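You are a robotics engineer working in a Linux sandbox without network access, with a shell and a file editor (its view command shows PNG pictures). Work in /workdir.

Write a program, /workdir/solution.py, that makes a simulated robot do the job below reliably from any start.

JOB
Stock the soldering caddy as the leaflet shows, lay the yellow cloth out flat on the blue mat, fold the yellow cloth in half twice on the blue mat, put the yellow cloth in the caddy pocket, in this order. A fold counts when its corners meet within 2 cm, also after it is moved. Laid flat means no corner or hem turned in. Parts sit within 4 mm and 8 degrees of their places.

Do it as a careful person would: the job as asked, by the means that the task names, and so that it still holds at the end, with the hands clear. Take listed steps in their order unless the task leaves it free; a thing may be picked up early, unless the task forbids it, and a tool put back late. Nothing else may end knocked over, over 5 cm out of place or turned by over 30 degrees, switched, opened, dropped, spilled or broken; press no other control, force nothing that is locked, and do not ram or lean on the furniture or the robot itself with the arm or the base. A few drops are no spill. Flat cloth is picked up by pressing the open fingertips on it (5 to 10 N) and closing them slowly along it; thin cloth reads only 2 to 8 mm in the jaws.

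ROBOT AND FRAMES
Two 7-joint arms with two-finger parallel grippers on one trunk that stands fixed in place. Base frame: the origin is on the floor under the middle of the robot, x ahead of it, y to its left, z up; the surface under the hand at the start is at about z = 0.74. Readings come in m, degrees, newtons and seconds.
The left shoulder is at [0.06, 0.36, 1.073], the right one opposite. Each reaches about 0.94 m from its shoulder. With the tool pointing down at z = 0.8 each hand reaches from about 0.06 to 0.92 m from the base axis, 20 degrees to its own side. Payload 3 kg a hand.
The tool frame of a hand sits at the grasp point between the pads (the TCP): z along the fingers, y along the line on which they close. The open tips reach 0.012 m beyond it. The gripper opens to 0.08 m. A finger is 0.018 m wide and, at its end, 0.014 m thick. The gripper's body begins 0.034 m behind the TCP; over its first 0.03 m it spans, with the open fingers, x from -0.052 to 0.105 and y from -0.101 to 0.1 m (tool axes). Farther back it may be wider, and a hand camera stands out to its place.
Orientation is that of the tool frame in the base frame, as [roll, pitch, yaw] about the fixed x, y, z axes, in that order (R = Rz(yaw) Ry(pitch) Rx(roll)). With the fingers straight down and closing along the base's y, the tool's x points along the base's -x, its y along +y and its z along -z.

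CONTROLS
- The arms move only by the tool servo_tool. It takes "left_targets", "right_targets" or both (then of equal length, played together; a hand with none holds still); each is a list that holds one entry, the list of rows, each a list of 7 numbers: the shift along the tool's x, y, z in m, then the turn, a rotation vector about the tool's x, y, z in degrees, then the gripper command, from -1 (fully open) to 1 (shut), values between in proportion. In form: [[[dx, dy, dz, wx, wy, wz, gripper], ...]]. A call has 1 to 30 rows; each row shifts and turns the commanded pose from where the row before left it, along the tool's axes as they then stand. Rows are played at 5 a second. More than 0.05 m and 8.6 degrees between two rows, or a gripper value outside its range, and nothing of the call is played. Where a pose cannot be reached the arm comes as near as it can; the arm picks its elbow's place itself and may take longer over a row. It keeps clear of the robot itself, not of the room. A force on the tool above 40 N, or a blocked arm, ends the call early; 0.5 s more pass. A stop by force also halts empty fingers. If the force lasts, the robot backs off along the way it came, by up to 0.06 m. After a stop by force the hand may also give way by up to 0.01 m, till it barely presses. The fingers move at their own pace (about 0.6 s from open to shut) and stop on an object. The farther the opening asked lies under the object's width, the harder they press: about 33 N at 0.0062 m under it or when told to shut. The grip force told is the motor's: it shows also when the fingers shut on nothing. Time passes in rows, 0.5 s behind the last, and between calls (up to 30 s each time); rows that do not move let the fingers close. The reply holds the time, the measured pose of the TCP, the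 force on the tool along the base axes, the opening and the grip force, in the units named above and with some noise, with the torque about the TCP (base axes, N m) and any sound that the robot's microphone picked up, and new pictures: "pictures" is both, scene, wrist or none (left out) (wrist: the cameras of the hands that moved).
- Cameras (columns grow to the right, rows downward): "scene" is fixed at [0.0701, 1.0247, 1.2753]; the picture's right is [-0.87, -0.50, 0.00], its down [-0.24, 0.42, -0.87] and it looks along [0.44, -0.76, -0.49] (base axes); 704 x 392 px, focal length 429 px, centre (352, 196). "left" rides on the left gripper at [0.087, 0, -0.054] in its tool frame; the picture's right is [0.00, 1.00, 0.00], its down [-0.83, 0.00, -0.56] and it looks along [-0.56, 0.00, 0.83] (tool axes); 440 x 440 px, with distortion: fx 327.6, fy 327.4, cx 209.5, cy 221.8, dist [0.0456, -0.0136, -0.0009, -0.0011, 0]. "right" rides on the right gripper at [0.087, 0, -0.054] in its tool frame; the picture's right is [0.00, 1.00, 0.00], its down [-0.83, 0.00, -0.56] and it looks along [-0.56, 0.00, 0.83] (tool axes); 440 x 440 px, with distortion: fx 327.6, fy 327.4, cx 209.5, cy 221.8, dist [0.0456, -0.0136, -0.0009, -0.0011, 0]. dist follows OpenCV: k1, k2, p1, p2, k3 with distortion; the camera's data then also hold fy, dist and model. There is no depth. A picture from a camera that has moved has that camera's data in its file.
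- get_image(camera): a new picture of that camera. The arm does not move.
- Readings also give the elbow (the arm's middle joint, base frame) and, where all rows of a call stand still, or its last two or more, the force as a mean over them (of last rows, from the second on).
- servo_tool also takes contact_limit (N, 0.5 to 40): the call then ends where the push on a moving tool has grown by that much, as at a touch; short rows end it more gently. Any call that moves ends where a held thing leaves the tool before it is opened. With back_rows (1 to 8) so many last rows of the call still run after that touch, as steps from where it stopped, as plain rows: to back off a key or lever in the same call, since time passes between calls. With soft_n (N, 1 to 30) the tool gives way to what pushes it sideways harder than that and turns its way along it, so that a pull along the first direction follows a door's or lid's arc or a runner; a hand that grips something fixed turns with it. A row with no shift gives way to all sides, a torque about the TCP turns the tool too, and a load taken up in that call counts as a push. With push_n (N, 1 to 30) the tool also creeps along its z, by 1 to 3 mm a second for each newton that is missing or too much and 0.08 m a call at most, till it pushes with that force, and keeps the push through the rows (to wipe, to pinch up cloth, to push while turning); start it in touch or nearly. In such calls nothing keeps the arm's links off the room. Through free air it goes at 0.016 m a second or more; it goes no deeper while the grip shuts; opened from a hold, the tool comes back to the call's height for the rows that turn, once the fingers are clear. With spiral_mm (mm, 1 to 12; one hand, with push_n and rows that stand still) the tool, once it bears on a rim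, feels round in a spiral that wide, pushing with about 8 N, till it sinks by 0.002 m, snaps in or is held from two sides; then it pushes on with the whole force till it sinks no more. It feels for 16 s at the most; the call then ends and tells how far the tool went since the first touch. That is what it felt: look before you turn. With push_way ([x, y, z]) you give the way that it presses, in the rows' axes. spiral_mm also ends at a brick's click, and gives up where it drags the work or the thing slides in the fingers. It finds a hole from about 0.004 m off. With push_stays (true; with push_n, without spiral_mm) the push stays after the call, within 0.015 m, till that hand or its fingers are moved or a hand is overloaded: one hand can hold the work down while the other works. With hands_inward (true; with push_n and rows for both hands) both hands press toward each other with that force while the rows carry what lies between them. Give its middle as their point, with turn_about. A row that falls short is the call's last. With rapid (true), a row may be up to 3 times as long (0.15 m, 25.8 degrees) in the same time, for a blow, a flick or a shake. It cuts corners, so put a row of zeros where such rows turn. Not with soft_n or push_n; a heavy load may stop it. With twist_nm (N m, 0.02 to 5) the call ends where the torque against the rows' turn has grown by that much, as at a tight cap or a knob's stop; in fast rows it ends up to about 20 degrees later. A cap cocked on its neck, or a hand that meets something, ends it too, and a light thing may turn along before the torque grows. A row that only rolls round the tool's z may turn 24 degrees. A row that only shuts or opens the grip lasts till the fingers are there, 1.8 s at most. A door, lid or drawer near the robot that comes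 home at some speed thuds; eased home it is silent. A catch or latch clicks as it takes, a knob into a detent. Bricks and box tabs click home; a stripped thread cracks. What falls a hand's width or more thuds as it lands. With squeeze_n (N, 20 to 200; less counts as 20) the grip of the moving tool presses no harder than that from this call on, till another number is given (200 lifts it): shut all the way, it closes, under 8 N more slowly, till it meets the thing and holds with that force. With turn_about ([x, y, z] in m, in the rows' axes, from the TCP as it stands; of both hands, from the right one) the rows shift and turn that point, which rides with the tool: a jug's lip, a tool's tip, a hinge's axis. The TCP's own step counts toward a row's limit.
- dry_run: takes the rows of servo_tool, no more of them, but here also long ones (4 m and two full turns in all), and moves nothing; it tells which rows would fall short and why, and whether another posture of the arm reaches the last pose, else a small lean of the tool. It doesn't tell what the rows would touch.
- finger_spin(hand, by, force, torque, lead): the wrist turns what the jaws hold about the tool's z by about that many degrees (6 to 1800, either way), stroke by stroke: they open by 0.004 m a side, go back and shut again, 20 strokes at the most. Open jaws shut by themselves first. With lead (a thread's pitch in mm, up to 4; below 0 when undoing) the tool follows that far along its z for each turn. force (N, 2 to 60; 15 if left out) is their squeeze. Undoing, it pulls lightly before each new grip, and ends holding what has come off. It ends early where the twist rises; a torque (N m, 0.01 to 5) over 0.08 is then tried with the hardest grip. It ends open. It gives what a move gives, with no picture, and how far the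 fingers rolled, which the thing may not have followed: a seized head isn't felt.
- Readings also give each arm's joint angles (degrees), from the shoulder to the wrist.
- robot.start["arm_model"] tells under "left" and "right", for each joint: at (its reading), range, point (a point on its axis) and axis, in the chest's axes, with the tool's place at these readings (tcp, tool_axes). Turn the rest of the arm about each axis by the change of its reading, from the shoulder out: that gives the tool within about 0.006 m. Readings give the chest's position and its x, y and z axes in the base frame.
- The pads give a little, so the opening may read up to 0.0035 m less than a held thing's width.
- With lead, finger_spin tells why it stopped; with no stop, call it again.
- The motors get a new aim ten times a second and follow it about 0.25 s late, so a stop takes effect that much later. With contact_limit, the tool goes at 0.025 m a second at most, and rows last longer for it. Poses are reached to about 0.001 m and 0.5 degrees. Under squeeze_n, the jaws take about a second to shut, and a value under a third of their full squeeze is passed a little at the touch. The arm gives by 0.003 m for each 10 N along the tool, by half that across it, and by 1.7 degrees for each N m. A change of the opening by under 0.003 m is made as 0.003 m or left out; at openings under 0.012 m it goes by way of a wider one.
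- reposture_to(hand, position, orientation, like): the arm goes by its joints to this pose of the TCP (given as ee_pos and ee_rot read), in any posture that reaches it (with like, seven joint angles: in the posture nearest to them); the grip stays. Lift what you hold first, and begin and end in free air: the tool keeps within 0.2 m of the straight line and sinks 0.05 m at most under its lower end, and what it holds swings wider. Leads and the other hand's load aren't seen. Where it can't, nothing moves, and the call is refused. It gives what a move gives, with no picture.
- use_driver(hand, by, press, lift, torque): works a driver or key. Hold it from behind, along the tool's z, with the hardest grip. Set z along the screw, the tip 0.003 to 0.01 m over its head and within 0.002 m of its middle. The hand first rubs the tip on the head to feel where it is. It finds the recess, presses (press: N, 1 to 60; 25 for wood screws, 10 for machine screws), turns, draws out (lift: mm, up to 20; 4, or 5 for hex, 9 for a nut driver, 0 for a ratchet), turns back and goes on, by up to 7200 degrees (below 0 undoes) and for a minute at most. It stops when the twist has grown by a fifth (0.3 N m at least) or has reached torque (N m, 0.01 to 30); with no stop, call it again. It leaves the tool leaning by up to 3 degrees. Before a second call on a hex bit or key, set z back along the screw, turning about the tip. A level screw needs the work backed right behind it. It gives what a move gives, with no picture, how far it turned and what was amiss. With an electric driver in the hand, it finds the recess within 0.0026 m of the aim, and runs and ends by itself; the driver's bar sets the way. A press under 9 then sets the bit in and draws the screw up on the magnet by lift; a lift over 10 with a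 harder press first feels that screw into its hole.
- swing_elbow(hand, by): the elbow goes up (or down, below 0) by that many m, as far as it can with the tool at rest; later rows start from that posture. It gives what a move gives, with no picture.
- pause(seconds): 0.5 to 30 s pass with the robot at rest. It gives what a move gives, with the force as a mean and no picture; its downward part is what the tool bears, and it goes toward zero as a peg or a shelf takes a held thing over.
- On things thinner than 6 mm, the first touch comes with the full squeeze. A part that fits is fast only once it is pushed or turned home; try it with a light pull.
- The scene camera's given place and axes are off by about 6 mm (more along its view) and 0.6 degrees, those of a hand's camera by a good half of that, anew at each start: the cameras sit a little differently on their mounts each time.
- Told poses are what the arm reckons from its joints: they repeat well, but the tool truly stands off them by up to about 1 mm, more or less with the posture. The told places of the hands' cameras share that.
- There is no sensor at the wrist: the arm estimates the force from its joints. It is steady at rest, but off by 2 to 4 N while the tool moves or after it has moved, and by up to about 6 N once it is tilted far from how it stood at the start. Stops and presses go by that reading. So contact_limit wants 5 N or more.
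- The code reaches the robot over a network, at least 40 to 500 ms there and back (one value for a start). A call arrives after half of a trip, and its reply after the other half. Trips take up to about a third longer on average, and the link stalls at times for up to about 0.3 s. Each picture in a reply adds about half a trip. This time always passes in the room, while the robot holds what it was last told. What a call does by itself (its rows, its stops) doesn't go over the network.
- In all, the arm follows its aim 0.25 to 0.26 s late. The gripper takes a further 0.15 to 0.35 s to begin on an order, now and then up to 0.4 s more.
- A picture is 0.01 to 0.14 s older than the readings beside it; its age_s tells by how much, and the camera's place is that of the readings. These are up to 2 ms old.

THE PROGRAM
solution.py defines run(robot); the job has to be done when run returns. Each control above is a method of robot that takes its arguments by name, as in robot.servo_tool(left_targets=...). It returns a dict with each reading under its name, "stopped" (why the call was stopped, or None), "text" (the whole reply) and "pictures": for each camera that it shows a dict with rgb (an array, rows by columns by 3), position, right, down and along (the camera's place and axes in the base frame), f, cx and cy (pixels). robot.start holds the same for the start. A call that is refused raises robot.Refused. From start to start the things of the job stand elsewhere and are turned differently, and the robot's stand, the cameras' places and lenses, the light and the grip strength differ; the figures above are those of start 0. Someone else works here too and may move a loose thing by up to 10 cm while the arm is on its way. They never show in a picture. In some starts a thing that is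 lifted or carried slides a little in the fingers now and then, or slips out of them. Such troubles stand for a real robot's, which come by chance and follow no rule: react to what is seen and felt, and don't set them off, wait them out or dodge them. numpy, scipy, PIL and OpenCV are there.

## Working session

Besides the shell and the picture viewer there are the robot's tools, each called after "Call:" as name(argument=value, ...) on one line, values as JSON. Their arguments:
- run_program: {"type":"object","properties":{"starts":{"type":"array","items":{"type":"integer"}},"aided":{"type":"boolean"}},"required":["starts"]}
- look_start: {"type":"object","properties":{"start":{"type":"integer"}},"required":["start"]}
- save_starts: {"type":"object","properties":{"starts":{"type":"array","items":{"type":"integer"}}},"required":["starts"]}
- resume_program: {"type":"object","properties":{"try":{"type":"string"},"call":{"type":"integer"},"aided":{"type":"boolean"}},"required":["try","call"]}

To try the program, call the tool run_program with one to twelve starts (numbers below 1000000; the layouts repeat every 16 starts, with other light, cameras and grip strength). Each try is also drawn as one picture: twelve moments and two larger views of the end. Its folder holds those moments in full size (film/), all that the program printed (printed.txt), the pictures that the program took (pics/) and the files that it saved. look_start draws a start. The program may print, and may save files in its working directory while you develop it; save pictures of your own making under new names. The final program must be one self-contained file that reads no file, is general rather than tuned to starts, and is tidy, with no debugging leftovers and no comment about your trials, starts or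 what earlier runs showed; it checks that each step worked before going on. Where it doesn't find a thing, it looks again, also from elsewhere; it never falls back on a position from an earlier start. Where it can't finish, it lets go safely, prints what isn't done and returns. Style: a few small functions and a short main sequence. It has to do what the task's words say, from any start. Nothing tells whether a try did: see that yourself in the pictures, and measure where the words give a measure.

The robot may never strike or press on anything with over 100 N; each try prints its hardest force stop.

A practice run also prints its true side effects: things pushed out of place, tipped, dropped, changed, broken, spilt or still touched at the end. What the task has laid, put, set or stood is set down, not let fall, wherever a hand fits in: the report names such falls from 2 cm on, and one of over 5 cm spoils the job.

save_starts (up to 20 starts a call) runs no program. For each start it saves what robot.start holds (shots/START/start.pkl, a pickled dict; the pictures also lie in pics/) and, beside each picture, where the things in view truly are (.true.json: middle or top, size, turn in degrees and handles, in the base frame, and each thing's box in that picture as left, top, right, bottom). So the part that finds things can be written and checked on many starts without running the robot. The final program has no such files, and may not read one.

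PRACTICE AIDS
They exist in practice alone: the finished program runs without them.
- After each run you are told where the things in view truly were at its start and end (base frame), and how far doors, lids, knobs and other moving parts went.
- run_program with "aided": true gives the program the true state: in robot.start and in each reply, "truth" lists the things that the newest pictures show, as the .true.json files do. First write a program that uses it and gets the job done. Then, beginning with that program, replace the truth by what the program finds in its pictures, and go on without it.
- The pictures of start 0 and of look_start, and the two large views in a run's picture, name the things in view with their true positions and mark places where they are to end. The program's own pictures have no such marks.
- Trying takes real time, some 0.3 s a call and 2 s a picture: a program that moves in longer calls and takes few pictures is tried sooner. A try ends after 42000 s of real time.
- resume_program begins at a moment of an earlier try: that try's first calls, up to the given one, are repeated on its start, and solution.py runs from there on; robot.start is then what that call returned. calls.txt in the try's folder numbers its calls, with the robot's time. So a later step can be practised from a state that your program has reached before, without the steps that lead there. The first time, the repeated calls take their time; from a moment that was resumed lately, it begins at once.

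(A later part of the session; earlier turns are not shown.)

Call:
run_program(starts=[448,450,454,465,468,474,483,488,491,505,509,511], aided=true)

```text
start 448: the program ran to its end; ended at 585 s after 178 calls; force stops 2, the hardest at 49 N; side effects: none; picture: runs/028_start448/film.png
truly, at the start (base frame, m): cleaner bottle middle [0.698, 0.386, 0.796], turned -94.0 degrees; flux bottle middle [0.765, 0.28, 0.78], turned 42.0 degrees; solder paste jar middle [0.619, 0.386, 0.772], turned -90.0 degrees; solder tube middle [0.535, 0.329, 0.789], turned -87.0 degrees; tip tinner pot middle [0.555, 0.386, 0.767], turned -90.0 degrees; solder mask bottle middle [0.407, 0.283, 0.752], turned 90.0 degrees; swab box middle [0.486, 0.417, 0.788], turned 84.0 degrees; braid box middle [0.491, 0.32, 0.776], turned -90.0 degrees; yellow cloth middle [0.544, -0.3, 0.756], its own corners [[0.636, -0.247, 0.742], [0.602, -0.327, 0.741], [0.504, -0.332, 0.741], [0.467, -0.223, 0.741]], 32% lying open; blue mat top [0.795, 0.095, 0.74], turned 90.0 degrees; caddy pocket top [0.585, 0.041, 0.754], turned -90.0 degrees; soldering caddy middle [0.585, 0.104, 0.761], turned -90.0 degrees; caddy board middle [0.585, 0.17, 0.75], turned -90.0 degrees
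truly, at the end (base frame, m): cleaner bottle middle [0.698, 0.386, 0.796], turned -94.0 degrees; flux bottle middle [0.765, 0.28, 0.78], turned 42.0 degrees; solder paste jar middle [0.619, 0.386, 0.772], turned -90.0 degrees; solder mask bottle middle [0.407, 0.283, 0.752], turned 90.0 degrees; yellow cloth middle [0.541, -0.228, 0.748], its own corners [[0.44, -0.389, 0.754], [0.692, -0.304, 0.741], [0.654, -0.135, 0.741], [0.48, -0.168, 0.758]], 65% lying open; blue mat top [0.795, 0.095, 0.74], turned 90.0 degrees; caddy pocket top [0.585, 0.041, 0.754], turned -90.0 degrees; logger box middle [0.525, -0.61, 0.76], turned -87.0 degrees; servo box middle [0.685, -0.61, 0.757], turned -87.0 degrees; soldering caddy middle [0.585, 0.104, 0.761], turned -90.0 degrees; caddy board middle [0.585, 0.17, 0.75], turned -90.0 degrees; brown carton left top flap middle [0.645, -0.77, 0.748], turned to 0.0 degrees (shut 90.0, open 0.0)
truly, parts that move: brown carton left top flap turns from 90 (shut) to 0 (open) degrees: 0 at the start, 0 to 0 on the way, 0 at the end; brown carton left bottom flap turns from 90 (shut) to 0 (open) degrees: 0 at the start, 0 to 0 on the way, 0 at the end; brown carton left wall turns from 90 (shut) to 0 (open) degrees: 2 at the start, 2 to 2 on the way, 2 at the end; brown carton front bottom flap turns from 90 (shut) to 0 (open) degrees: 0 at the start, 0 to 0 on the way, 0 at the end; brown carton front top flap turns from 90 (shut) to 0 (open) degrees: 0 at the start, 0 to 0 on the way, 0 at the end
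UNFINISHED the cloth could not be laid flat

start 450: the program ran to its end; ended at 650 s after 206 calls; force stops 0; side effects: none; picture: runs/028_start450/film.png
truly, at the start (base frame, m): cleaner bottle middle [0.662, 0.561, 0.796], turned 57.0 degrees; flux bottle middle [0.697, 0.436, 0.78], turned -139.0 degrees; solder paste jar middle [0.571, 0.524, 0.772], turned -102.0 degrees; solder tube middle [0.462, 0.589, 0.779], turned 14.0 degrees; tip tinner pot middle [0.505, 0.536, 0.767], turned -90.0 degrees; solder mask bottle middle [0.591, 0.586, 0.776], turned 178.0 degrees; swab box middle [0.417, 0.637, 0.752], turned 169.0 degrees; braid box middle [0.359, 0.456, 0.749], turned 122.0 degrees; yellow cloth middle [0.565, -0.079, 0.758], its own corners [[0.669, -0.064, 0.745], [0.614, -0.122, 0.741], [0.529, -0.101, 0.741], [0.509, 0.001, 0.741]], 29% lying open; blue mat top [0.745, 0.245, 0.74], turned 90.0 degrees; caddy pocket top [0.535, 0.191, 0.754], turned -90.0 degrees; soldering caddy middle [0.535, 0.254, 0.761], turned -90.0 degrees; caddy board middle [0.535, 0.32, 0.75], turned -90.0 degrees; caddy leaflet middle [0.862, 0.331, 0.873], turned -91.0 degrees
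truly, at the end (base frame, m): cleaner bottle middle [0.662, 0.561, 0.796], turned 57.0 degrees; flux bottle middle [0.697, 0.436, 0.78], turned -139.0 degrees; solder paste jar middle [0.571, 0.524, 0.772], turned -102.0 degrees; solder tube middle [0.462, 0.589, 0.779], turned 14.0 degrees; tip tinner pot middle [0.505, 0.536, 0.767], turned -90.0 degrees; solder mask bottle middle [0.591, 0.586, 0.776], turned 178.0 degrees; swab box middle [0.417, 0.637, 0.752], turned 169.0 degrees; braid box middle [0.359, 0.456, 0.749], turned 122.0 degrees; yellow cloth middle [0.535, 0.183, 0.766], its own corners [[0.618, 0.24, 0.756], [0.558, 0.259, 0.757], [0.615, 0.244, 0.761], [0.6, 0.247, 0.761]], 24% lying open; blue mat top [0.745, 0.245, 0.74], turned 90.0 degrees; caddy pocket top [0.535, 0.191, 0.754], turned -90.0 degrees; soldering caddy middle [0.535, 0.254, 0.761], turned -90.0 degrees; caddy board middle [0.535, 0.32, 0.75], turned -90.0 degrees; caddy leaflet middle [0.862, 0.331, 0.873], turned -91.0 degrees
truly, parts that move: brown carton back bottom flap turns from 90 (shut) to 0 (open) degrees: 0 at the start, 0 to 0 on the way, 0 at the end; brown carton back wall turns from 90 (shut) to 0 (open) degrees: 178 at the start, 178 to 178 on the way, 178 at the end; brown carton left bottom flap turns from 90 (shut) to 0 (open) degrees: 0 at the start, 0 to 0 on the way, 0 at the end; brown carton left wall turns from 90 (shut) to 0 (open) degrees: 2 at the start, 2 to 2 on the way, 2 at the end; brown carton left top flap turns from 90 (shut) to 0 (open) degrees: 0 at the start, 0 to 0 on the way, 0 at the end

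start 454: the program ran to its end; ended at 508 s after 199 calls; force stops 0; side effects: none; picture: runs/028_start454/film.png
truly, at the start (base frame, m): cleaner bottle middle [0.717, 0.423, 0.76], turned -42.0 degrees; flux bottle middle [0.688, 0.24, 0.78], turned 131.0 degrees; solder paste jar middle [0.372, 0.405, 0.757], turned -141.0 degrees; solder tube middle [0.61, 0.346, 0.789], turned 146.0 degrees; tip tinner pot middle [0.572, 0.274, 0.767], turned 154.0 degrees; solder mask bottle middle [0.484, 0.261, 0.786], turned -13.0 degrees; swab box middle [0.529, 0.35, 0.788], turned -70.0 degrees; braid box middle [0.476, 0.35, 0.776], turned -70.0 degrees; yellow cloth middle [0.498, -0.24, 0.76], its own corners [[0.6, -0.232, 0.742], [0.534, -0.287, 0.741], [0.444, -0.23, 0.741], [0.542, -0.165, 0.749]], 24% lying open; blue mat top [0.745, 0.045, 0.74], turned 90.0 degrees; caddy pocket top [0.535, -0.009, 0.754], turned -90.0 degrees; soldering caddy middle [0.535, 0.054, 0.761], turned -90.0 degrees; caddy board middle [0.535, 0.12, 0.75], turned -90.0 degrees; caddy leaflet middle [0.87, 0.01, 0.873], turned -92.0 degrees
truly, at the end (base frame, m): cleaner bottle middle [0.717, 0.423, 0.76], turned -42.0 degrees; flux bottle middle [0.688, 0.24, 0.78], turned 131.0 degrees; solder paste jar middle [0.372, 0.405, 0.757], turned -141.0 degrees; solder tube middle [0.61, 0.346, 0.789], turned 146.0 degrees; tip tinner pot middle [0.572, 0.274, 0.767], turned 154.0 degrees; solder mask bottle middle [0.484, 0.261, 0.786], turned -13.0 degrees; swab box middle [0.529, 0.35, 0.788], turned -70.0 degrees; braid box middle [0.476, 0.35, 0.776], turned -70.0 degrees; yellow cloth middle [0.573, -0.056, 0.77], its own corners [[0.619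, 0.055, 0.755], [0.56, -0.163, 0.751], [0.693, -0.118, 0.741], [0.6, 0.008, 0.77]], 35% lying open; blue mat top [0.745, 0.045, 0.74], turned 90.0 degrees; caddy pocket top [0.535, -0.009, 0.754], turned -90.0 degrees; soldering caddy middle [0.535, 0.054, 0.761], turned -90.0 degrees; caddy board middle [0.535, 0.12, 0.75], turned -90.0 degrees; caddy leaflet middle [0.87, 0.01, 0.873], turned -92.0 degrees
truly, parts that move: brown carton left bottom flap turns from 90 (shut) to 0 (open) degrees: 0 at the start, 0 to 0 on the way, 0 at the end; brown carton left wall turns from 90 (shut) to 0 (open) degrees: 2 at the start, 2 to 2 on the way, 2 at the end; brown carton front bottom flap turns from 90 (shut) to 0 (open) degrees: 0 at the start, 0 to 0 on the way, 0 at the end; brown carton left top flap turns from 90 (shut) to 0 (open) degrees: 0 at the start, 0 to 0 on the way, 0 at the end

start 465: the program ran to its end; ended at 488 s after 178 calls; force stops 3, the hardest at 53 N; side effects: none; picture: runs/028_start465/film.png
truly, at the start (base frame, m): cleaner bottle middle [0.62, 0.485, 0.796], turned 93.0 degrees; flux bottle middle [0.615, 0.404, 0.79], turned -68.0 degrees; solder paste jar middle [0.519, 0.408, 0.772], turned -146.0 degrees; solder tube middle [0.556, 0.461, 0.789], turned -54.0 degrees; tip tinner pot middle [0.533, 0.529, 0.765], turned -121.0 degrees; solder mask bottle middle [0.408, 0.534, 0.776], turned 127.0 degrees; swab box middle [0.638, 0.538, 0.778], turned 165.0 degrees; braid box middle [0.36, 0.431, 0.749], turned -52.0 degrees; yellow cloth middle [0.592, -0.141, 0.757], its own corners [[0.702, -0.122, 0.744], [0.647, -0.193, 0.741], [0.547, -0.156, 0.741], [0.551, -0.037, 0.741]], 28% lying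 open; blue mat top [0.745, 0.195, 0.74], turned 90.0 degrees; caddy pocket top [0.535, 0.141, 0.754], turned -90.0 degrees; soldering caddy middle [0.535, 0.204, 0.761], turned -90.0 degrees; caddy board middle [0.535, 0.27, 0.75], turned -90.0 degrees
truly, at the end (base frame, m): cleaner bottle middle [0.62, 0.485, 0.796], turned 93.0 degrees; flux bottle middle [0.615, 0.404, 0.79], turned -68.0 degrees; solder paste jar middle [0.519, 0.408, 0.772], turned -146.0 degrees; solder tube middle [0.556, 0.461, 0.789], turned -54.0 degrees; tip tinner pot middle [0.533, 0.529, 0.765], turned -121.0 degrees; solder mask bottle middle [0.408, 0.534, 0.776], turned 127.0 degrees; swab box middle [0.638, 0.538, 0.778], turned 165.0 degrees; braid box middle [0.36, 0.431, 0.749], turned -52.0 degrees; yellow cloth middle [0.485, -0.226, 0.742], its own corners [[0.617, -0.386, 0.741], [0.636, -0.09, 0.741], [0.35, -0.075, 0.745], [0.349, -0.346, 0.758]], 95% lying open; blue mat top [0.745, 0.195, 0.74], turned 90.0 degrees; caddy pocket top [0.535, 0.141, 0.754], turned -90.0 degrees; logger box middle [0.475, -0.51, 0.76], turned -87.0 degrees; servo box middle [0.635, -0.51, 0.757], turned -87.0 degrees; brown carton left bottom flap middle [0.435, -0.67, 0.748], turned to 0.0 degrees (shut 90.0, open 0.0); brown carton left wall middle [0.515, -0.67, 0.748], turned to 2.0 degrees (shut 90.0, open 0.0); soldering caddy middle [0.535, 0.204, 0.761], turned -90.0 degrees
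truly, parts that move: brown carton left wall turns from 90 (shut) to 0 (open) degrees: 2 at the start, 2 to 2 on the way, 2 at the end; brown carton left top flap turns from 90 (shut) to 0 (open) degrees: 0 at the start, 0 to 0 on the way, 0 at the end; brown carton back wall turns from 90 (shut) to 0 (open) degrees: 178 at the start, 178 to 178 on the way, 178 at the end; brown carton left bottom flap turns from 90 (shut) to 0 (open) degrees: 0 at the start, 0 to 0 on the way, 0 at the end
UNFINISHED the cloth could not be laid flat

start 468: the program crashed; ended at 309 s after 117 calls; force stops 1, the hardest at 52 N; side effects: wiper is still touched; picture: runs/028_start468/film.png
truly, at the start (base frame, m): cleaner bottle middle [0.534, 0.547, 0.76], turned -11.0 degrees; flux bottle middle [0.585, 0.339, 0.78], turned -31.0 degrees; solder paste jar middle [0.469, 0.436, 0.772], turned -90.0 degrees; solder tube middle [0.491, 0.521, 0.75], turned 180.0 degrees; tip tinner pot middle [0.376, 0.491, 0.762], turned 155.0 degrees; solder mask bottle middle [0.308, 0.431, 0.786], turned -23.0 degrees; swab box middle [0.26, 0.534, 0.761], turned -48.0 degrees; braid box middle [0.28, 0.377, 0.772], turned 175.0 degrees; yellow cloth middle [0.441, -0.191, 0.756], its own corners [[0.527, -0.11, 0.743], [0.511, -0.207, 0.741], [0.411, -0.234, 0.741], [0.356, -0.118, 0.751]], 32% lying open; blue mat top [0.645, 0.145, 0.74], turned 90.0 degrees; caddy pocket top [0.435, 0.091, 0.754], turned -90.0 degrees; caddy leaflet middle [0.772, 0.101, 0.873], turned -106.0 degrees; soldering caddy middle [0.435, 0.154, 0.761], turned -90.0 degrees; caddy board middle [0.435, 0.22, 0.75], turned -90.0 degrees
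truly, at the end (base frame, m): cleaner bottle middle [0.534, 0.547, 0.76], turned -11.0 degrees; flux bottle middle [0.585, 0.339, 0.78], turned -31.0 degrees; solder paste jar middle [0.469, 0.436, 0.772], turned -90.0 degrees; solder tube middle [0.491, 0.521, 0.75], turned 180.0 degrees; tip tinner pot middle [0.376, 0.491, 0.762], turned 155.0 degrees; solder mask bottle middle [0.308, 0.431, 0.786], turned -23.0 degrees; swab box middle [0.26, 0.534, 0.761], turned -48.0 degrees; braid box middle [0.28, 0.377, 0.772], turned 175.0 degrees; yellow cloth middle [0.446, -0.255, 0.751], its own corners [[0.319, -0.397, 0.752], [0.537, -0.349, 0.769], [0.555, -0.117, 0.774], [0.382, -0.209, 0.751]], 76% lying open; blue mat top [0.645, 0.145, 0.74], turned 90.0 degrees; caddy pocket top [0.435, 0.091, 0.754], turned -90.0 degrees; logger box middle [0.375, -0.56, 0.76], turned -87.0 degrees; caddy leaflet middle [0.772, 0.101, 0.873], turned -106.0 degrees; soldering caddy middle [0.435, 0.154, 0.761], turned -90.0 degrees; caddy board middle [0.435, 0.22, 0.75], turned -90.0 degrees; brown carton left bottom flap middle [0.335, -0.72, 0.748], turned to 0.0 degrees (shut 90.0, open 0.0)
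truly, parts that move: brown carton left wall turns from 90 (shut) to 0 (open) degrees: 2 at the start, 2 to 2 on the way, 2 at the end; brown carton left top flap turns from 90 (shut) to 0 (open) degrees: 0 at the start, 0 to 0 on the way, 0 at the end; brown carton left bottom flap turns from 90 (shut) to 0 (open) degrees: 0 at the start, 0 to 0 on the way, 0 at the end; brown carton back wall turns from 90 (shut) to 0 (open) degrees: 178 at the start, 178 to 178 on the way, 178 at the end; brown carton front bottom flap turns from 90 (shut) to 0 (open) degrees: 0 at the start, 0 to 0 on the way, 0 at the end
Traceback (most recent call last):
  File "solution.py", line 1575, in run
    try: chain(rig)
         ~~~~~^^^^^
  File "solution.py", line 1582, in chain
    shape,grips=lay_flat(rig,terrain); log('FLAT',rig.now['t']); gaps('FLAT')
                ~~~~~~~~^^^^^^^^^^^^^
  File "solution.py", line 1498, in lay_flat
    tried = spread(rig, shape, place, tried, *plan) if plan else sweep(rig, terrain, shape, tried)
            ~~~~~~^^^^^^^^^^^^^^^^^^^^^^^^^^^^^^^^^
  File "solution.py", line 1479, in spread
    carry.tighten(middle + u * 0.1, length + 0.04, line)
    ~~~~~~~~~~~~~^^^^^^^^^^^^^^^^^^^^^^^^^^^^^^^^^^^^^^^
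  File "solution.py", line 1319, in tighten
    self.rig.play(dict(zip(HANDS, zip(*track))), contact_limit=6)
    ~~~~~~~~~~~~~^^^^^^^^^^^^^^^^^^^^^^^^^^^^^^^^^^^^^^^^^^^^^^^^
  File "solution.py", line 215, in play
    tracks = {h: bridge[h] + track[1:] for h, track in tracks.items()}
                 ~~~~~~~~~~^~~~~~~~~~~
TypeError: can only concatenate list (not "tuple") to list

start 474: the program crashed; ended at 174 s after 70 calls; force stops 0; side effects: wiper is still touched; picture: runs/028_start474/film.png
truly, at the start (base frame, m): cleaner bottle middle [0.579, 0.349, 0.796], turned -91.0 degrees; flux bottle middle [0.681, 0.302, 0.754], turned -89.0 degrees; solder paste jar middle [0.512, 0.286, 0.772], turned -163.0 degrees; solder tube middle [0.526, 0.421, 0.75], turned 0.0 degrees; tip tinner pot middle [0.332, 0.237, 0.763], turned 77.0 degrees; solder mask bottle middle [0.303, 0.314, 0.752], turned -90.0 degrees; swab box middle [0.42, 0.268, 0.788], turned -129.0 degrees; braid box middle [0.471, 0.389, 0.766], turned -160.0 degrees; yellow cloth middle [0.463, -0.244, 0.758], its own corners [[0.574, -0.269, 0.743], [0.504, -0.306, 0.741], [0.412, -0.228, 0.741], [0.5, -0.181, 0.761]], 28% lying open; blue mat top [0.695, 0.045, 0.74], turned 90.0 degrees; caddy pocket top [0.485, -0.009, 0.754], turned -90.0 degrees; soldering caddy middle [0.485, 0.054, 0.761], turned -90.0 degrees; caddy board middle [0.485, 0.12, 0.75], turned -90.0 degrees; caddy leaflet middle [0.807, 0.129, 0.873], turned -93.0 degrees
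truly, at the end (base frame, m): cleaner bottle middle [0.579, 0.349, 0.796], turned -91.0 degrees; flux bottle middle [0.681, 0.302, 0.754], turned -89.0 degrees; solder paste jar middle [0.512, 0.286, 0.772], turned -163.0 degrees; solder tube middle [0.526, 0.421, 0.75], turned 0.0 degrees; tip tinner pot middle [0.332, 0.237, 0.763], turned 77.0 degrees; solder mask bottle middle [0.303, 0.314, 0.752], turned -90.0 degrees; swab box middle [0.42, 0.268, 0.788], turned -129.0 degrees; braid box middle [0.471, 0.389, 0.766], turned -160.0 degrees; yellow cloth middle [0.411, -0.319, 0.855], its own corners [[0.396, -0.44, 0.741], [0.508, -0.383, 0.944], [0.328, -0.212, 0.934], [0.362, -0.296, 0.77]], 23% lying open; blue mat top [0.695, 0.045, 0.74], turned 90.0 degrees; caddy pocket top [0.485, -0.009, 0.754], turned -90.0 degrees; logger box middle [0.425, -0.66, 0.76], turned -87.0 degrees; servo box middle [0.585, -0.66, 0.757], turned -87.0 degrees; soldering caddy middle [0.485, 0.054, 0.761], turned -90.0 degrees; caddy board middle [0.485, 0.12, 0.75], turned -90.0 degrees
truly, parts that move: brown carton left bottom flap turns from 90 (shut) to 0 (open) degrees: 0 at the start, 0 to 0 on the way, 0 at the end; brown carton left wall turns from 90 (shut) to 0 (open) degrees: 2 at the start, 2 to 2 on the way, 2 at the end; brown carton left top flap turns from 90 (shut) to 0 (open) degrees: 0 at the start, 0 to 0 on the way, 0 at the end
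Traceback (most recent call last):
  File "solution.py", line 1575, in run
    try: chain(rig)
         ~~~~~^^^^^
  File "solution.py", line 1582, in chain
    shape,grips=lay_flat(rig,terrain); log('FLAT',rig.now['t']); gaps('FLAT')
                ~~~~~~~~^^^^^^^^^^^^^
  File "solution.py", line 1498, in lay_flat
    tried = spread(rig, shape, place, tried, *plan) if plan else sweep(rig, terrain, shape, tried)
            ~~~~~~^^^^^^^^^^^^^^^^^^^^^^^^^^^^^^^^^
  File "solution.py", line 1479, in spread
    carry.tighten(middle + u * 0.1, length + 0.04, line)
    ~~~~~~~~~~~~~^^^^^^^^^^^^^^^^^^^^^^^^^^^^^^^^^^^^^^^
  File "solution.py", line 1319, in tighten
    self.rig.play(dict(zip(HANDS, zip(*track))), contact_limit=6)
    ~~~~~~~~~~~~~^^^^^^^^^^^^^^^^^^^^^^^^^^^^^^^^^^^^^^^^^^^^^^^^
  File "solution.py", line 215, in play
    tracks = {h: bridge[h] + track[1:] for h, track in tracks.items()}
                 ~~~~~~~~~~^~~~~~~~~~~
TypeError: can only concatenate list (not "tuple") to list

start 483: the program ran to its end; ended at 446 s after 177 calls; force stops 0; side effects: none; picture: runs/028_start483/film.png
truly, at the start (base frame, m): cleaner bottle middle [0.581, 0.386, 0.796], turned -90.0 degrees; flux bottle middle [0.676, 0.287, 0.754], turned 89.0 degrees; solder paste jar middle [0.514, 0.46, 0.757], turned 4.0 degrees; solder tube middle [0.579, 0.439, 0.779], turned 136.0 degrees; tip tinner pot middle [0.454, 0.431, 0.764], turned -66.0 degrees; solder mask bottle middle [0.436, 0.347, 0.786], turned -58.0 degrees; swab box middle [0.502, 0.327, 0.788], turned 70.0 degrees; braid box middle [0.372, 0.38, 0.776], turned -116.0 degrees; yellow cloth middle [0.447, -0.254, 0.762], its own corners [[0.544, -0.235, 0.741], [0.485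, -0.3, 0.741], [0.408, -0.291, 0.741], [0.458, -0.149, 0.76]], 22% lying open; blue mat top [0.695, 0.095, 0.74], turned 90.0 degrees; caddy pocket top [0.485, 0.041, 0.754], turned -90.0 degrees; soldering caddy middle [0.485, 0.104, 0.761], turned -90.0 degrees; caddy board middle [0.485, 0.17, 0.75], turned -90.0 degrees; caddy leaflet middle [0.793, -0.002, 0.873], turned -83.0 degrees
truly, at the end (base frame, m): cleaner bottle middle [0.58, 0.388, 0.796], turned -91.0 degrees; flux bottle middle [0.676, 0.287, 0.754], turned 89.0 degrees; solder paste jar middle [0.514, 0.46, 0.757], turned 4.0 degrees; solder tube middle [0.579, 0.439, 0.779], turned 136.0 degrees; tip tinner pot middle [0.454, 0.433, 0.765], turned -65.0 degrees; solder mask bottle middle [0.434, 0.352, 0.786], turned -60.0 degrees; swab box middle [0.5, 0.33, 0.788], turned 69.0 degrees; braid box middle [0.371, 0.386, 0.776], turned -118.0 degrees; yellow cloth middle [0.449, 0.029, 0.77], its own corners [[0.525, 0.049, 0.763], [0.48, 0.071, 0.755], [0.487, 0.075, 0.759], [0.499, 0.066, 0.766]], 20% lying open; blue mat top [0.695, 0.095, 0.74], turned 90.0 degrees; caddy pocket top [0.476, 0.045, 0.754], turned -91.0 degrees; soldering caddy middle [0.477, 0.108, 0.761], turned -91.0 degrees; caddy board middle [0.479, 0.174, 0.75], turned -91.0 degrees; caddy leaflet middle [0.793, -0.002, 0.873], turned -83.0 degrees
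truly, parts that move: brown carton left bottom flap turns from 90 (shut) to 0 (open) degrees: 0 at the start, 0 to 0 on the way, 0 at the end; brown carton left wall turns from 90 (shut) to 0 (open) degrees: 2 at the start, 2 to 2 on the way, 2 at the end; brown carton front bottom flap turns from 90 (shut) to 0 (open) degrees: 0 at the start, 0 to 0 on the way, 0 at the end; brown carton left top flap turns from 90 (shut) to 0 (open) degrees: 0 at the start, 0 to 0 on the way, 0 at the end

start 488: the program ran to its end; ended at 481 s after 179 calls; force stops 1, the hardest at 52 N; side effects: none; picture: runs/028_start488/film.png
truly, at the start (base frame, m): cleaner bottle middle [0.539, 0.45, 0.796], turned 8.0 degrees; flux bottle middle [0.589, 0.323, 0.78], turned 11.0 degrees; solder paste jar middle [0.375, 0.45, 0.772], turned 70.0 degrees; solder tube middle [0.449, 0.485, 0.779], turned -25.0 degrees; tip tinner pot middle [0.49, 0.373, 0.767], turned -19.0 degrees; solder mask bottle middle [0.256, 0.371, 0.752], turned -89.0 degrees; swab box middle [0.391, 0.367, 0.788], turned 5.0 degrees; braid box middle [0.262, 0.426, 0.749], turned 95.0 degrees; yellow cloth middle [0.496, -0.202, 0.757], its own corners [[0.587, -0.156, 0.749], [0.549, -0.227, 0.741], [0.441, -0.249, 0.741], [0.394, -0.144, 0.741]], 25% lying open; blue mat top [0.645, 0.145, 0.74], turned 90.0 degrees; caddy pocket top [0.435, 0.091, 0.754], turned -90.0 degrees; soldering caddy middle [0.435, 0.154, 0.761], turned -90.0 degrees; caddy board middle [0.435, 0.22, 0.75], turned -90.0 degrees; caddy leaflet middle [0.751, 0.06, 0.873], turned -98.0 degrees
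truly, at the end (base frame, m): cleaner bottle middle [0.539, 0.45, 0.796], turned 8.0 degrees; flux bottle middle [0.589, 0.323, 0.78], turned 11.0 degrees; solder paste jar middle [0.375, 0.45, 0.772], turned 70.0 degrees; solder tube middle [0.449, 0.485, 0.779], turned -25.0 degrees; tip tinner pot middle [0.49, 0.373, 0.767], turned -19.0 degrees; solder mask bottle middle [0.256, 0.371, 0.752], turned -89.0 degrees; swab box middle [0.391, 0.367, 0.788], turned 5.0 degrees; braid box middle [0.262, 0.426, 0.749], turned 95.0 degrees; yellow cloth middle [0.319, -0.226, 0.745], its own corners [[0.381, -0.369, 0.742], [0.329, -0.16, 0.75], [0.401, -0.105, 0.741], [0.29, -0.266, 0.75]], 46% lying open; blue mat top [0.645, 0.145, 0.74], turned 90.0 degrees; caddy pocket top [0.435, 0.091, 0.754], turned -90.0 degrees; soldering caddy middle [0.435, 0.154, 0.761], turned -90.0 degrees; caddy board middle [0.435, 0.22, 0.75], turned -90.0 degrees; brown carton left wall middle [0.415, -0.72, 0.748], turned to 2.0 degrees (shut 90.0, open 0.0); logger box middle [0.375, -0.56, 0.76], turned -87.0 degrees; brown carton left top flap middle [0.495, -0.72, 0.748], turned to 0.0 degrees (shut 90.0, open 0.0)
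truly, parts that move: brown carton left top flap turns from 90 (shut) to 0 (open) degrees: 0 at the start, 0 to 0 on the way, 0 at the end; brown carton back top flap turns from 90 (shut) to 0 (open) degrees: 0 at the start, 0 to 0 on the way, 0 at the end; brown carton left wall turns from 90 (shut) to 0 (open) degrees: 2 at the start, 2 to 2 on the way, 2 at the end
UNFINISHED the cloth could not be laid flat

start 491: the program ran to its end; ended at 455 s after 178 calls; force stops 0; side effects: none; picture: runs/028_start491/film.png
truly, at the start (base frame, m): cleaner bottle middle [0.631, 0.436, 0.796], turned -90.0 degrees; flux bottle middle [0.69, 0.359, 0.78], turned -88.0 degrees; solder paste jar middle [0.58, 0.371, 0.772], turned -48.0 degrees; solder tube middle [0.55, 0.483, 0.779], turned 134.0 degrees; tip tinner pot middle [0.501, 0.413, 0.767], turned -70.0 degrees; solder mask bottle middle [0.351, 0.442, 0.752], turned -89.0 degrees; swab box middle [0.447, 0.486, 0.778], turned -11.0 degrees; braid box middle [0.38, 0.337, 0.772], turned 28.0 degrees; yellow cloth middle [0.539, -0.233, 0.762], its own corners [[0.631, -0.21, 0.741], [0.572, -0.283, 0.741], [0.487, -0.229, 0.743], [0.584, -0.168, 0.744]], 20% lying open; blue mat top [0.745, 0.145, 0.74], turned 90.0 degrees; caddy pocket top [0.535, 0.091, 0.754], turned -90.0 degrees; soldering caddy middle [0.535, 0.154, 0.761], turned -90.0 degrees; caddy board middle [0.535, 0.22, 0.75], turned -90.0 degrees; caddy leaflet middle [0.836, 0.225, 0.873], turned -91.0 degrees
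truly, at the end (base frame, m): cleaner bottle middle [0.63, 0.441, 0.796], turned -92.0 degrees; flux bottle middle [0.69, 0.359, 0.78], turned -88.0 degrees; solder paste jar middle [0.577, 0.377, 0.772], turned -50.0 degrees; solder tube middle [0.55, 0.487, 0.779], turned 134.0 degrees; tip tinner pot middle [0.499, 0.422, 0.767], turned -72.0 degrees; solder mask bottle middle [0.351, 0.442, 0.752], turned -89.0 degrees; swab box middle [0.447, 0.493, 0.778], turned -2.0 degrees; braid box middle [0.377, 0.344, 0.772], turned 43.0 degrees; yellow cloth middle [0.516, 0.081, 0.767], its own corners [[0.579, 0.144, 0.755], [0.557, 0.131, 0.77], [0.539, 0.133, 0.755], [0.57, 0.151, 0.76]], 21% lying open; blue mat top [0.745, 0.145, 0.74], turned 90.0 degrees; caddy pocket top [0.523, 0.098, 0.754], turned -92.0 degrees; soldering caddy middle [0.525, 0.161, 0.761], turned -92.0 degrees; caddy board middle [0.527, 0.228, 0.75], turned -92.0 degrees; caddy leaflet middle [0.836, 0.225, 0.873], turned -91.0 degrees
truly, parts that move: brown carton left bottom flap turns from 90 (shut) to 0 (open) degrees: 0 at the start, 0 to 0 on the way, 0 at the end; brown carton left wall turns from 90 (shut) to 0 (open) degrees: 2 at the start, 2 to 2 on the way, 2 at the end; brown carton left top flap turns from 90 (shut) to 0 (open) degrees: 0 at the start, 0 to 0 on the way, 0 at the end; brown carton front bottom flap turns from 90 (shut) to 0 (open) degrees: 0 at the start, 0 to 0 on the way, 0 at the end

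start 505: the program crashed; ended at 180 s after 70 calls; force stops 0; side effects: wiper is still touched; picture: runs/028_start505/film.png
truly, at the start (base frame, m): cleaner bottle middle [0.607, 0.485, 0.76], turned -1.0 degrees; flux bottle middle [0.635, 0.283, 0.78], turned -162.0 degrees; solder paste jar middle [0.546, 0.367, 0.772], turned -179.0 degrees; solder tube middle [0.528, 0.412, 0.789], turned -63.0 degrees; tip tinner pot middle [0.453, 0.418, 0.767], turned 157.0 degrees; solder mask bottle middle [0.315, 0.461, 0.752], turned -105.0 degrees; swab box middle [0.391, 0.386, 0.788], turned -90.0 degrees; braid box middle [0.311, 0.389, 0.749], turned 65.0 degrees; yellow cloth middle [0.54, -0.257, 0.757], its own corners [[0.653, -0.233, 0.741], [0.584, -0.3, 0.741], [0.447, -0.271, 0.744], [0.565, -0.203, 0.764]], 26% lying open; blue mat top [0.695, 0.095, 0.74], turned 90.0 degrees; caddy pocket top [0.485, 0.041, 0.754], turned -90.0 degrees; caddy leaflet middle [0.805, 0.22, 0.873], turned -83.0 degrees; soldering caddy middle [0.485, 0.104, 0.761], turned -90.0 degrees; caddy board middle [0.485, 0.17, 0.75], turned -90.0 degrees
truly, at the end (base frame, m): cleaner bottle middle [0.607, 0.485, 0.76], turned -1.0 degrees; flux bottle middle [0.635, 0.283, 0.78], turned -162.0 degrees; solder paste jar middle [0.546, 0.367, 0.772], turned -179.0 degrees; solder tube middle [0.528, 0.412, 0.789], turned -63.0 degrees; tip tinner pot middle [0.453, 0.418, 0.767], turned 157.0 degrees; solder mask bottle middle [0.315, 0.461, 0.752], turned -105.0 degrees; swab box middle [0.391, 0.386, 0.788], turned -90.0 degrees; braid box middle [0.311, 0.389, 0.749], turned 65.0 degrees; yellow cloth middle [0.473, -0.232, 0.909], its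 own corners [[0.497, -0.27, 0.898], [0.471, -0.176, 0.99], [0.521, -0.209, 0.793], [0.514, -0.26, 0.742]], 14% lying open; blue mat top [0.695, 0.095, 0.74], turned 90.0 degrees; caddy pocket top [0.485, 0.041, 0.754], turned -90.0 degrees; servo box middle [0.585, -0.61, 0.757], turned -87.0 degrees; logger box middle [0.425, -0.61, 0.76], turned -87.0 degrees
truly, parts that move: brown carton left bottom flap turns from 90 (shut) to 0 (open) degrees: 0 at the start, 0 to 0 on the way, 0 at the end; brown carton left wall turns from 90 (shut) to 0 (open) degrees: 2 at the start, 2 to 2 on the way, 2 at the end; brown carton front bottom flap turns from 90 (shut) to 0 (open) degrees: 0 at the start, 0 to 0 on the way, 0 at the end; brown carton left top flap turns from 90 (shut) to 0 (open) degrees: 0 at the start, 0 to 0 on the way, 0 at the end
Traceback (most recent call last):
  File "solution.py", line 1575, in run
    try: chain(rig)
         ~~~~~^^^^^
  File "solution.py", line 1582, in chain
    shape,grips=lay_flat(rig,terrain); log('FLAT',rig.now['t']); gaps('FLAT')
                ~~~~~~~~^^^^^^^^^^^^^
  File "solution.py", line 1498, in lay_flat
    tried = spread(rig, shape, place, tried, *plan) if plan else sweep(rig, terrain, shape, tried)
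            ~~~~~~^^^^^^^^^^^^^^^^^^^^^^^^^^^^^^^^^
  File "solution.py", line 1479, in spread
    carry.tighten(middle + u * 0.1, length + 0.04, line)
    ~~~~~~~~~~~~~^^^^^^^^^^^^^^^^^^^^^^^^^^^^^^^^^^^^^^^
  File "solution.py", line 1319, in tighten
    self.rig.play(dict(zip(HANDS, zip(*track))), contact_limit=6)
    ~~~~~~~~~~~~~^^^^^^^^^^^^^^^^^^^^^^^^^^^^^^^^^^^^^^^^^^^^^^^^
  File "solution.py", line 215, in play
    tracks = {h: bridge[h] + track[1:] for h, track in tracks.items()}
                 ~~~~~~~~~~^~~~~~~~~~~
TypeError: can only concatenate list (not "tuple") to list

start 509: the program ran to its end; ended at 491 s after 178 calls; force stops 0; side effects: none; picture: runs/028_start509/film.png
truly, at the start (base frame, m): cleaner bottle middle [0.745, 0.404, 0.76], turned 88.0 degrees; flux bottle middle [0.685, 0.239, 0.78], turned 94.0 degrees; solder paste jar middle [0.537, 0.326, 0.772], turned -156.0 degrees; solder tube middle [0.42, 0.435, 0.779], turned 99.0 degrees; tip tinner pot middle [0.505, 0.386, 0.767], turned -90.0 degrees; solder mask bottle middle [0.614, 0.414, 0.786], turned 162.0 degrees; swab box middle [0.432, 0.38, 0.788], turned -47.0 degrees; braid box middle [0.441, 0.32, 0.776], turned -90.0 degrees; yellow cloth middle [0.567, -0.191, 0.759], its own corners [[0.673, -0.178, 0.741], [0.602, -0.247, 0.741], [0.518, -0.182, 0.741], [0.623, -0.124, 0.755]], 27% lying open; blue mat top [0.745, 0.095, 0.74], turned 90.0 degrees; caddy pocket top [0.535, 0.041, 0.754], turned -90.0 degrees; soldering caddy middle [0.535, 0.104, 0.761], turned -90.0 degrees; caddy board middle [0.535, 0.17, 0.75], turned -90.0 degrees; caddy leaflet middle [0.871, 0.167, 0.873], turned -91.0 degrees
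truly, at the end (base frame, m): cleaner bottle middle [0.745, 0.404, 0.76], turned 88.0 degrees; flux bottle middle [0.685, 0.239, 0.78], turned 94.0 degrees; solder paste jar middle [0.537, 0.326, 0.772], turned -156.0 degrees; solder tube middle [0.42, 0.435, 0.779], turned 99.0 degrees; tip tinner pot middle [0.505, 0.386, 0.767], turned -90.0 degrees; solder mask bottle middle [0.614, 0.414, 0.786], turned 162.0 degrees; swab box middle [0.432, 0.38, 0.788], turned -47.0 degrees; braid box middle [0.441, 0.32, 0.776], turned -90.0 degrees; yellow cloth middle [0.535, -0.251, 0.742], its own corners [[0.662, -0.09, 0.741], [0.398, -0.145, 0.741], [0.406, -0.409, 0.751], [0.692, -0.382, 0.741]], 98% lying open; blue mat top [0.745, 0.095, 0.74], turned 90.0 degrees; caddy pocket top [0.535, 0.041, 0.754], turned -90.0 degrees; soldering caddy middle [0.535, 0.104, 0.761], turned -90.0 degrees; servo box middle [0.635, -0.61, 0.757], turned -87.0 degrees; caddy board middle [0.535, 0.17, 0.75], turned -90.0 degrees; brown carton left top flap middle [0.595, -0.77, 0.748], turned to 0.0 degrees (shut 90.0, open 0.0)
truly, parts that move: brown carton left bottom flap turns from 90 (shut) to 0 (open) degrees: 0 at the start, 0 to 0 on the way, 0 at the end; brown carton left wall turns from 90 (shut) to 0 (open) degrees: 2 at the start, 2 to 2 on the way, 2 at the end; brown carton left top flap turns from 90 (shut) to 0 (open) degrees: 0 at the start, 0 to 0 on the way, 0 at the end
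UNFINISHED the cloth could not be laid flat

start 511: the program ran to its end; ended at 590 s after 183 calls; force stops 0; side effects: none; picture: runs/028_start511/film.png
truly, at the start (base frame, m): cleaner bottle middle [0.528, 0.49, 0.76], turned -178.0 degrees; flux bottle middle [0.613, 0.294, 0.78], turned -179.0 degrees; solder paste jar middle [0.462, 0.368, 0.772], turned -2.0 degrees; solder tube middle [0.469, 0.32, 0.789], turned -90.0 degrees; tip tinner pot middle [0.405, 0.386, 0.767], turned -90.0 degrees; solder mask bottle middle [0.252, 0.348, 0.752], turned 90.0 degrees; swab box middle [0.3, 0.476, 0.752], turned 47.0 degrees; braid box middle [0.341, 0.32, 0.776], turned -90.0 degrees; yellow cloth middle [0.385, -0.214, 0.756], its own corners [[0.502, -0.205, 0.743], [0.434, -0.26, 0.741], [0.289, -0.224, 0.741], [0.328, -0.104, 0.741]], 31% lying open; blue mat top [0.645, 0.095, 0.74], turned 90.0 degrees; caddy pocket top [0.435, 0.041, 0.754], turned -90.0 degrees; soldering caddy middle [0.435, 0.104, 0.761], turned -90.0 degrees; caddy board middle [0.435, 0.17, 0.75], turned -90.0 degrees; caddy leaflet middle [0.758, 0.181, 0.873], turned -86.0 degrees
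truly, at the end (base frame, m): tip tinner pot middle [0.405, 0.386, 0.767], turned -90.0 degrees; solder mask bottle middle [0.252, 0.348, 0.752], turned 90.0 degrees; swab box middle [0.3, 0.476, 0.752], turned 47.0 degrees; braid box middle [0.341, 0.32, 0.776], turned -90.0 degrees; yellow cloth middle [0.498, -0.22, 0.746], its own corners [[0.654, -0.326, 0.744], [0.609, -0.111, 0.746], [0.35, -0.202, 0.759], [0.432, -0.359, 0.756]], 62% lying open; caddy pocket top [0.435, 0.041, 0.754], turned -90.0 degrees; servo box middle [0.535, -0.61, 0.757], turned -87.0 degrees; soldering caddy middle [0.435, 0.104, 0.761], turned -90.0 degrees; caddy board middle [0.435, 0.17, 0.75], turned -90.0 degrees
truly, parts that move: brown carton left bottom flap turns from 90 (shut) to 0 (open) degrees: 0 at the start, 0 to 0 on the way, 0 at the end; brown carton front bottom flap turns from 90 (shut) to 0 (open) degrees: 0 at the start, 0 to 0 on the way, 0 at the end; brown carton front top flap turns from 90 (shut) to 0 (open) degrees: 0 at the start, 0 to 0 on the way, 0 at the end; brown carton left top flap turns from 90 (shut) to 0 (open) degrees: 0 at the start, 0 to 0 on the way, 0 at the end; brown carton left wall turns from 90 (shut) to 0 (open) degrees: 2 at the start, 2 to 2 on the way, 2 at the end
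UNFINISHED the cloth could not be laid flat
```

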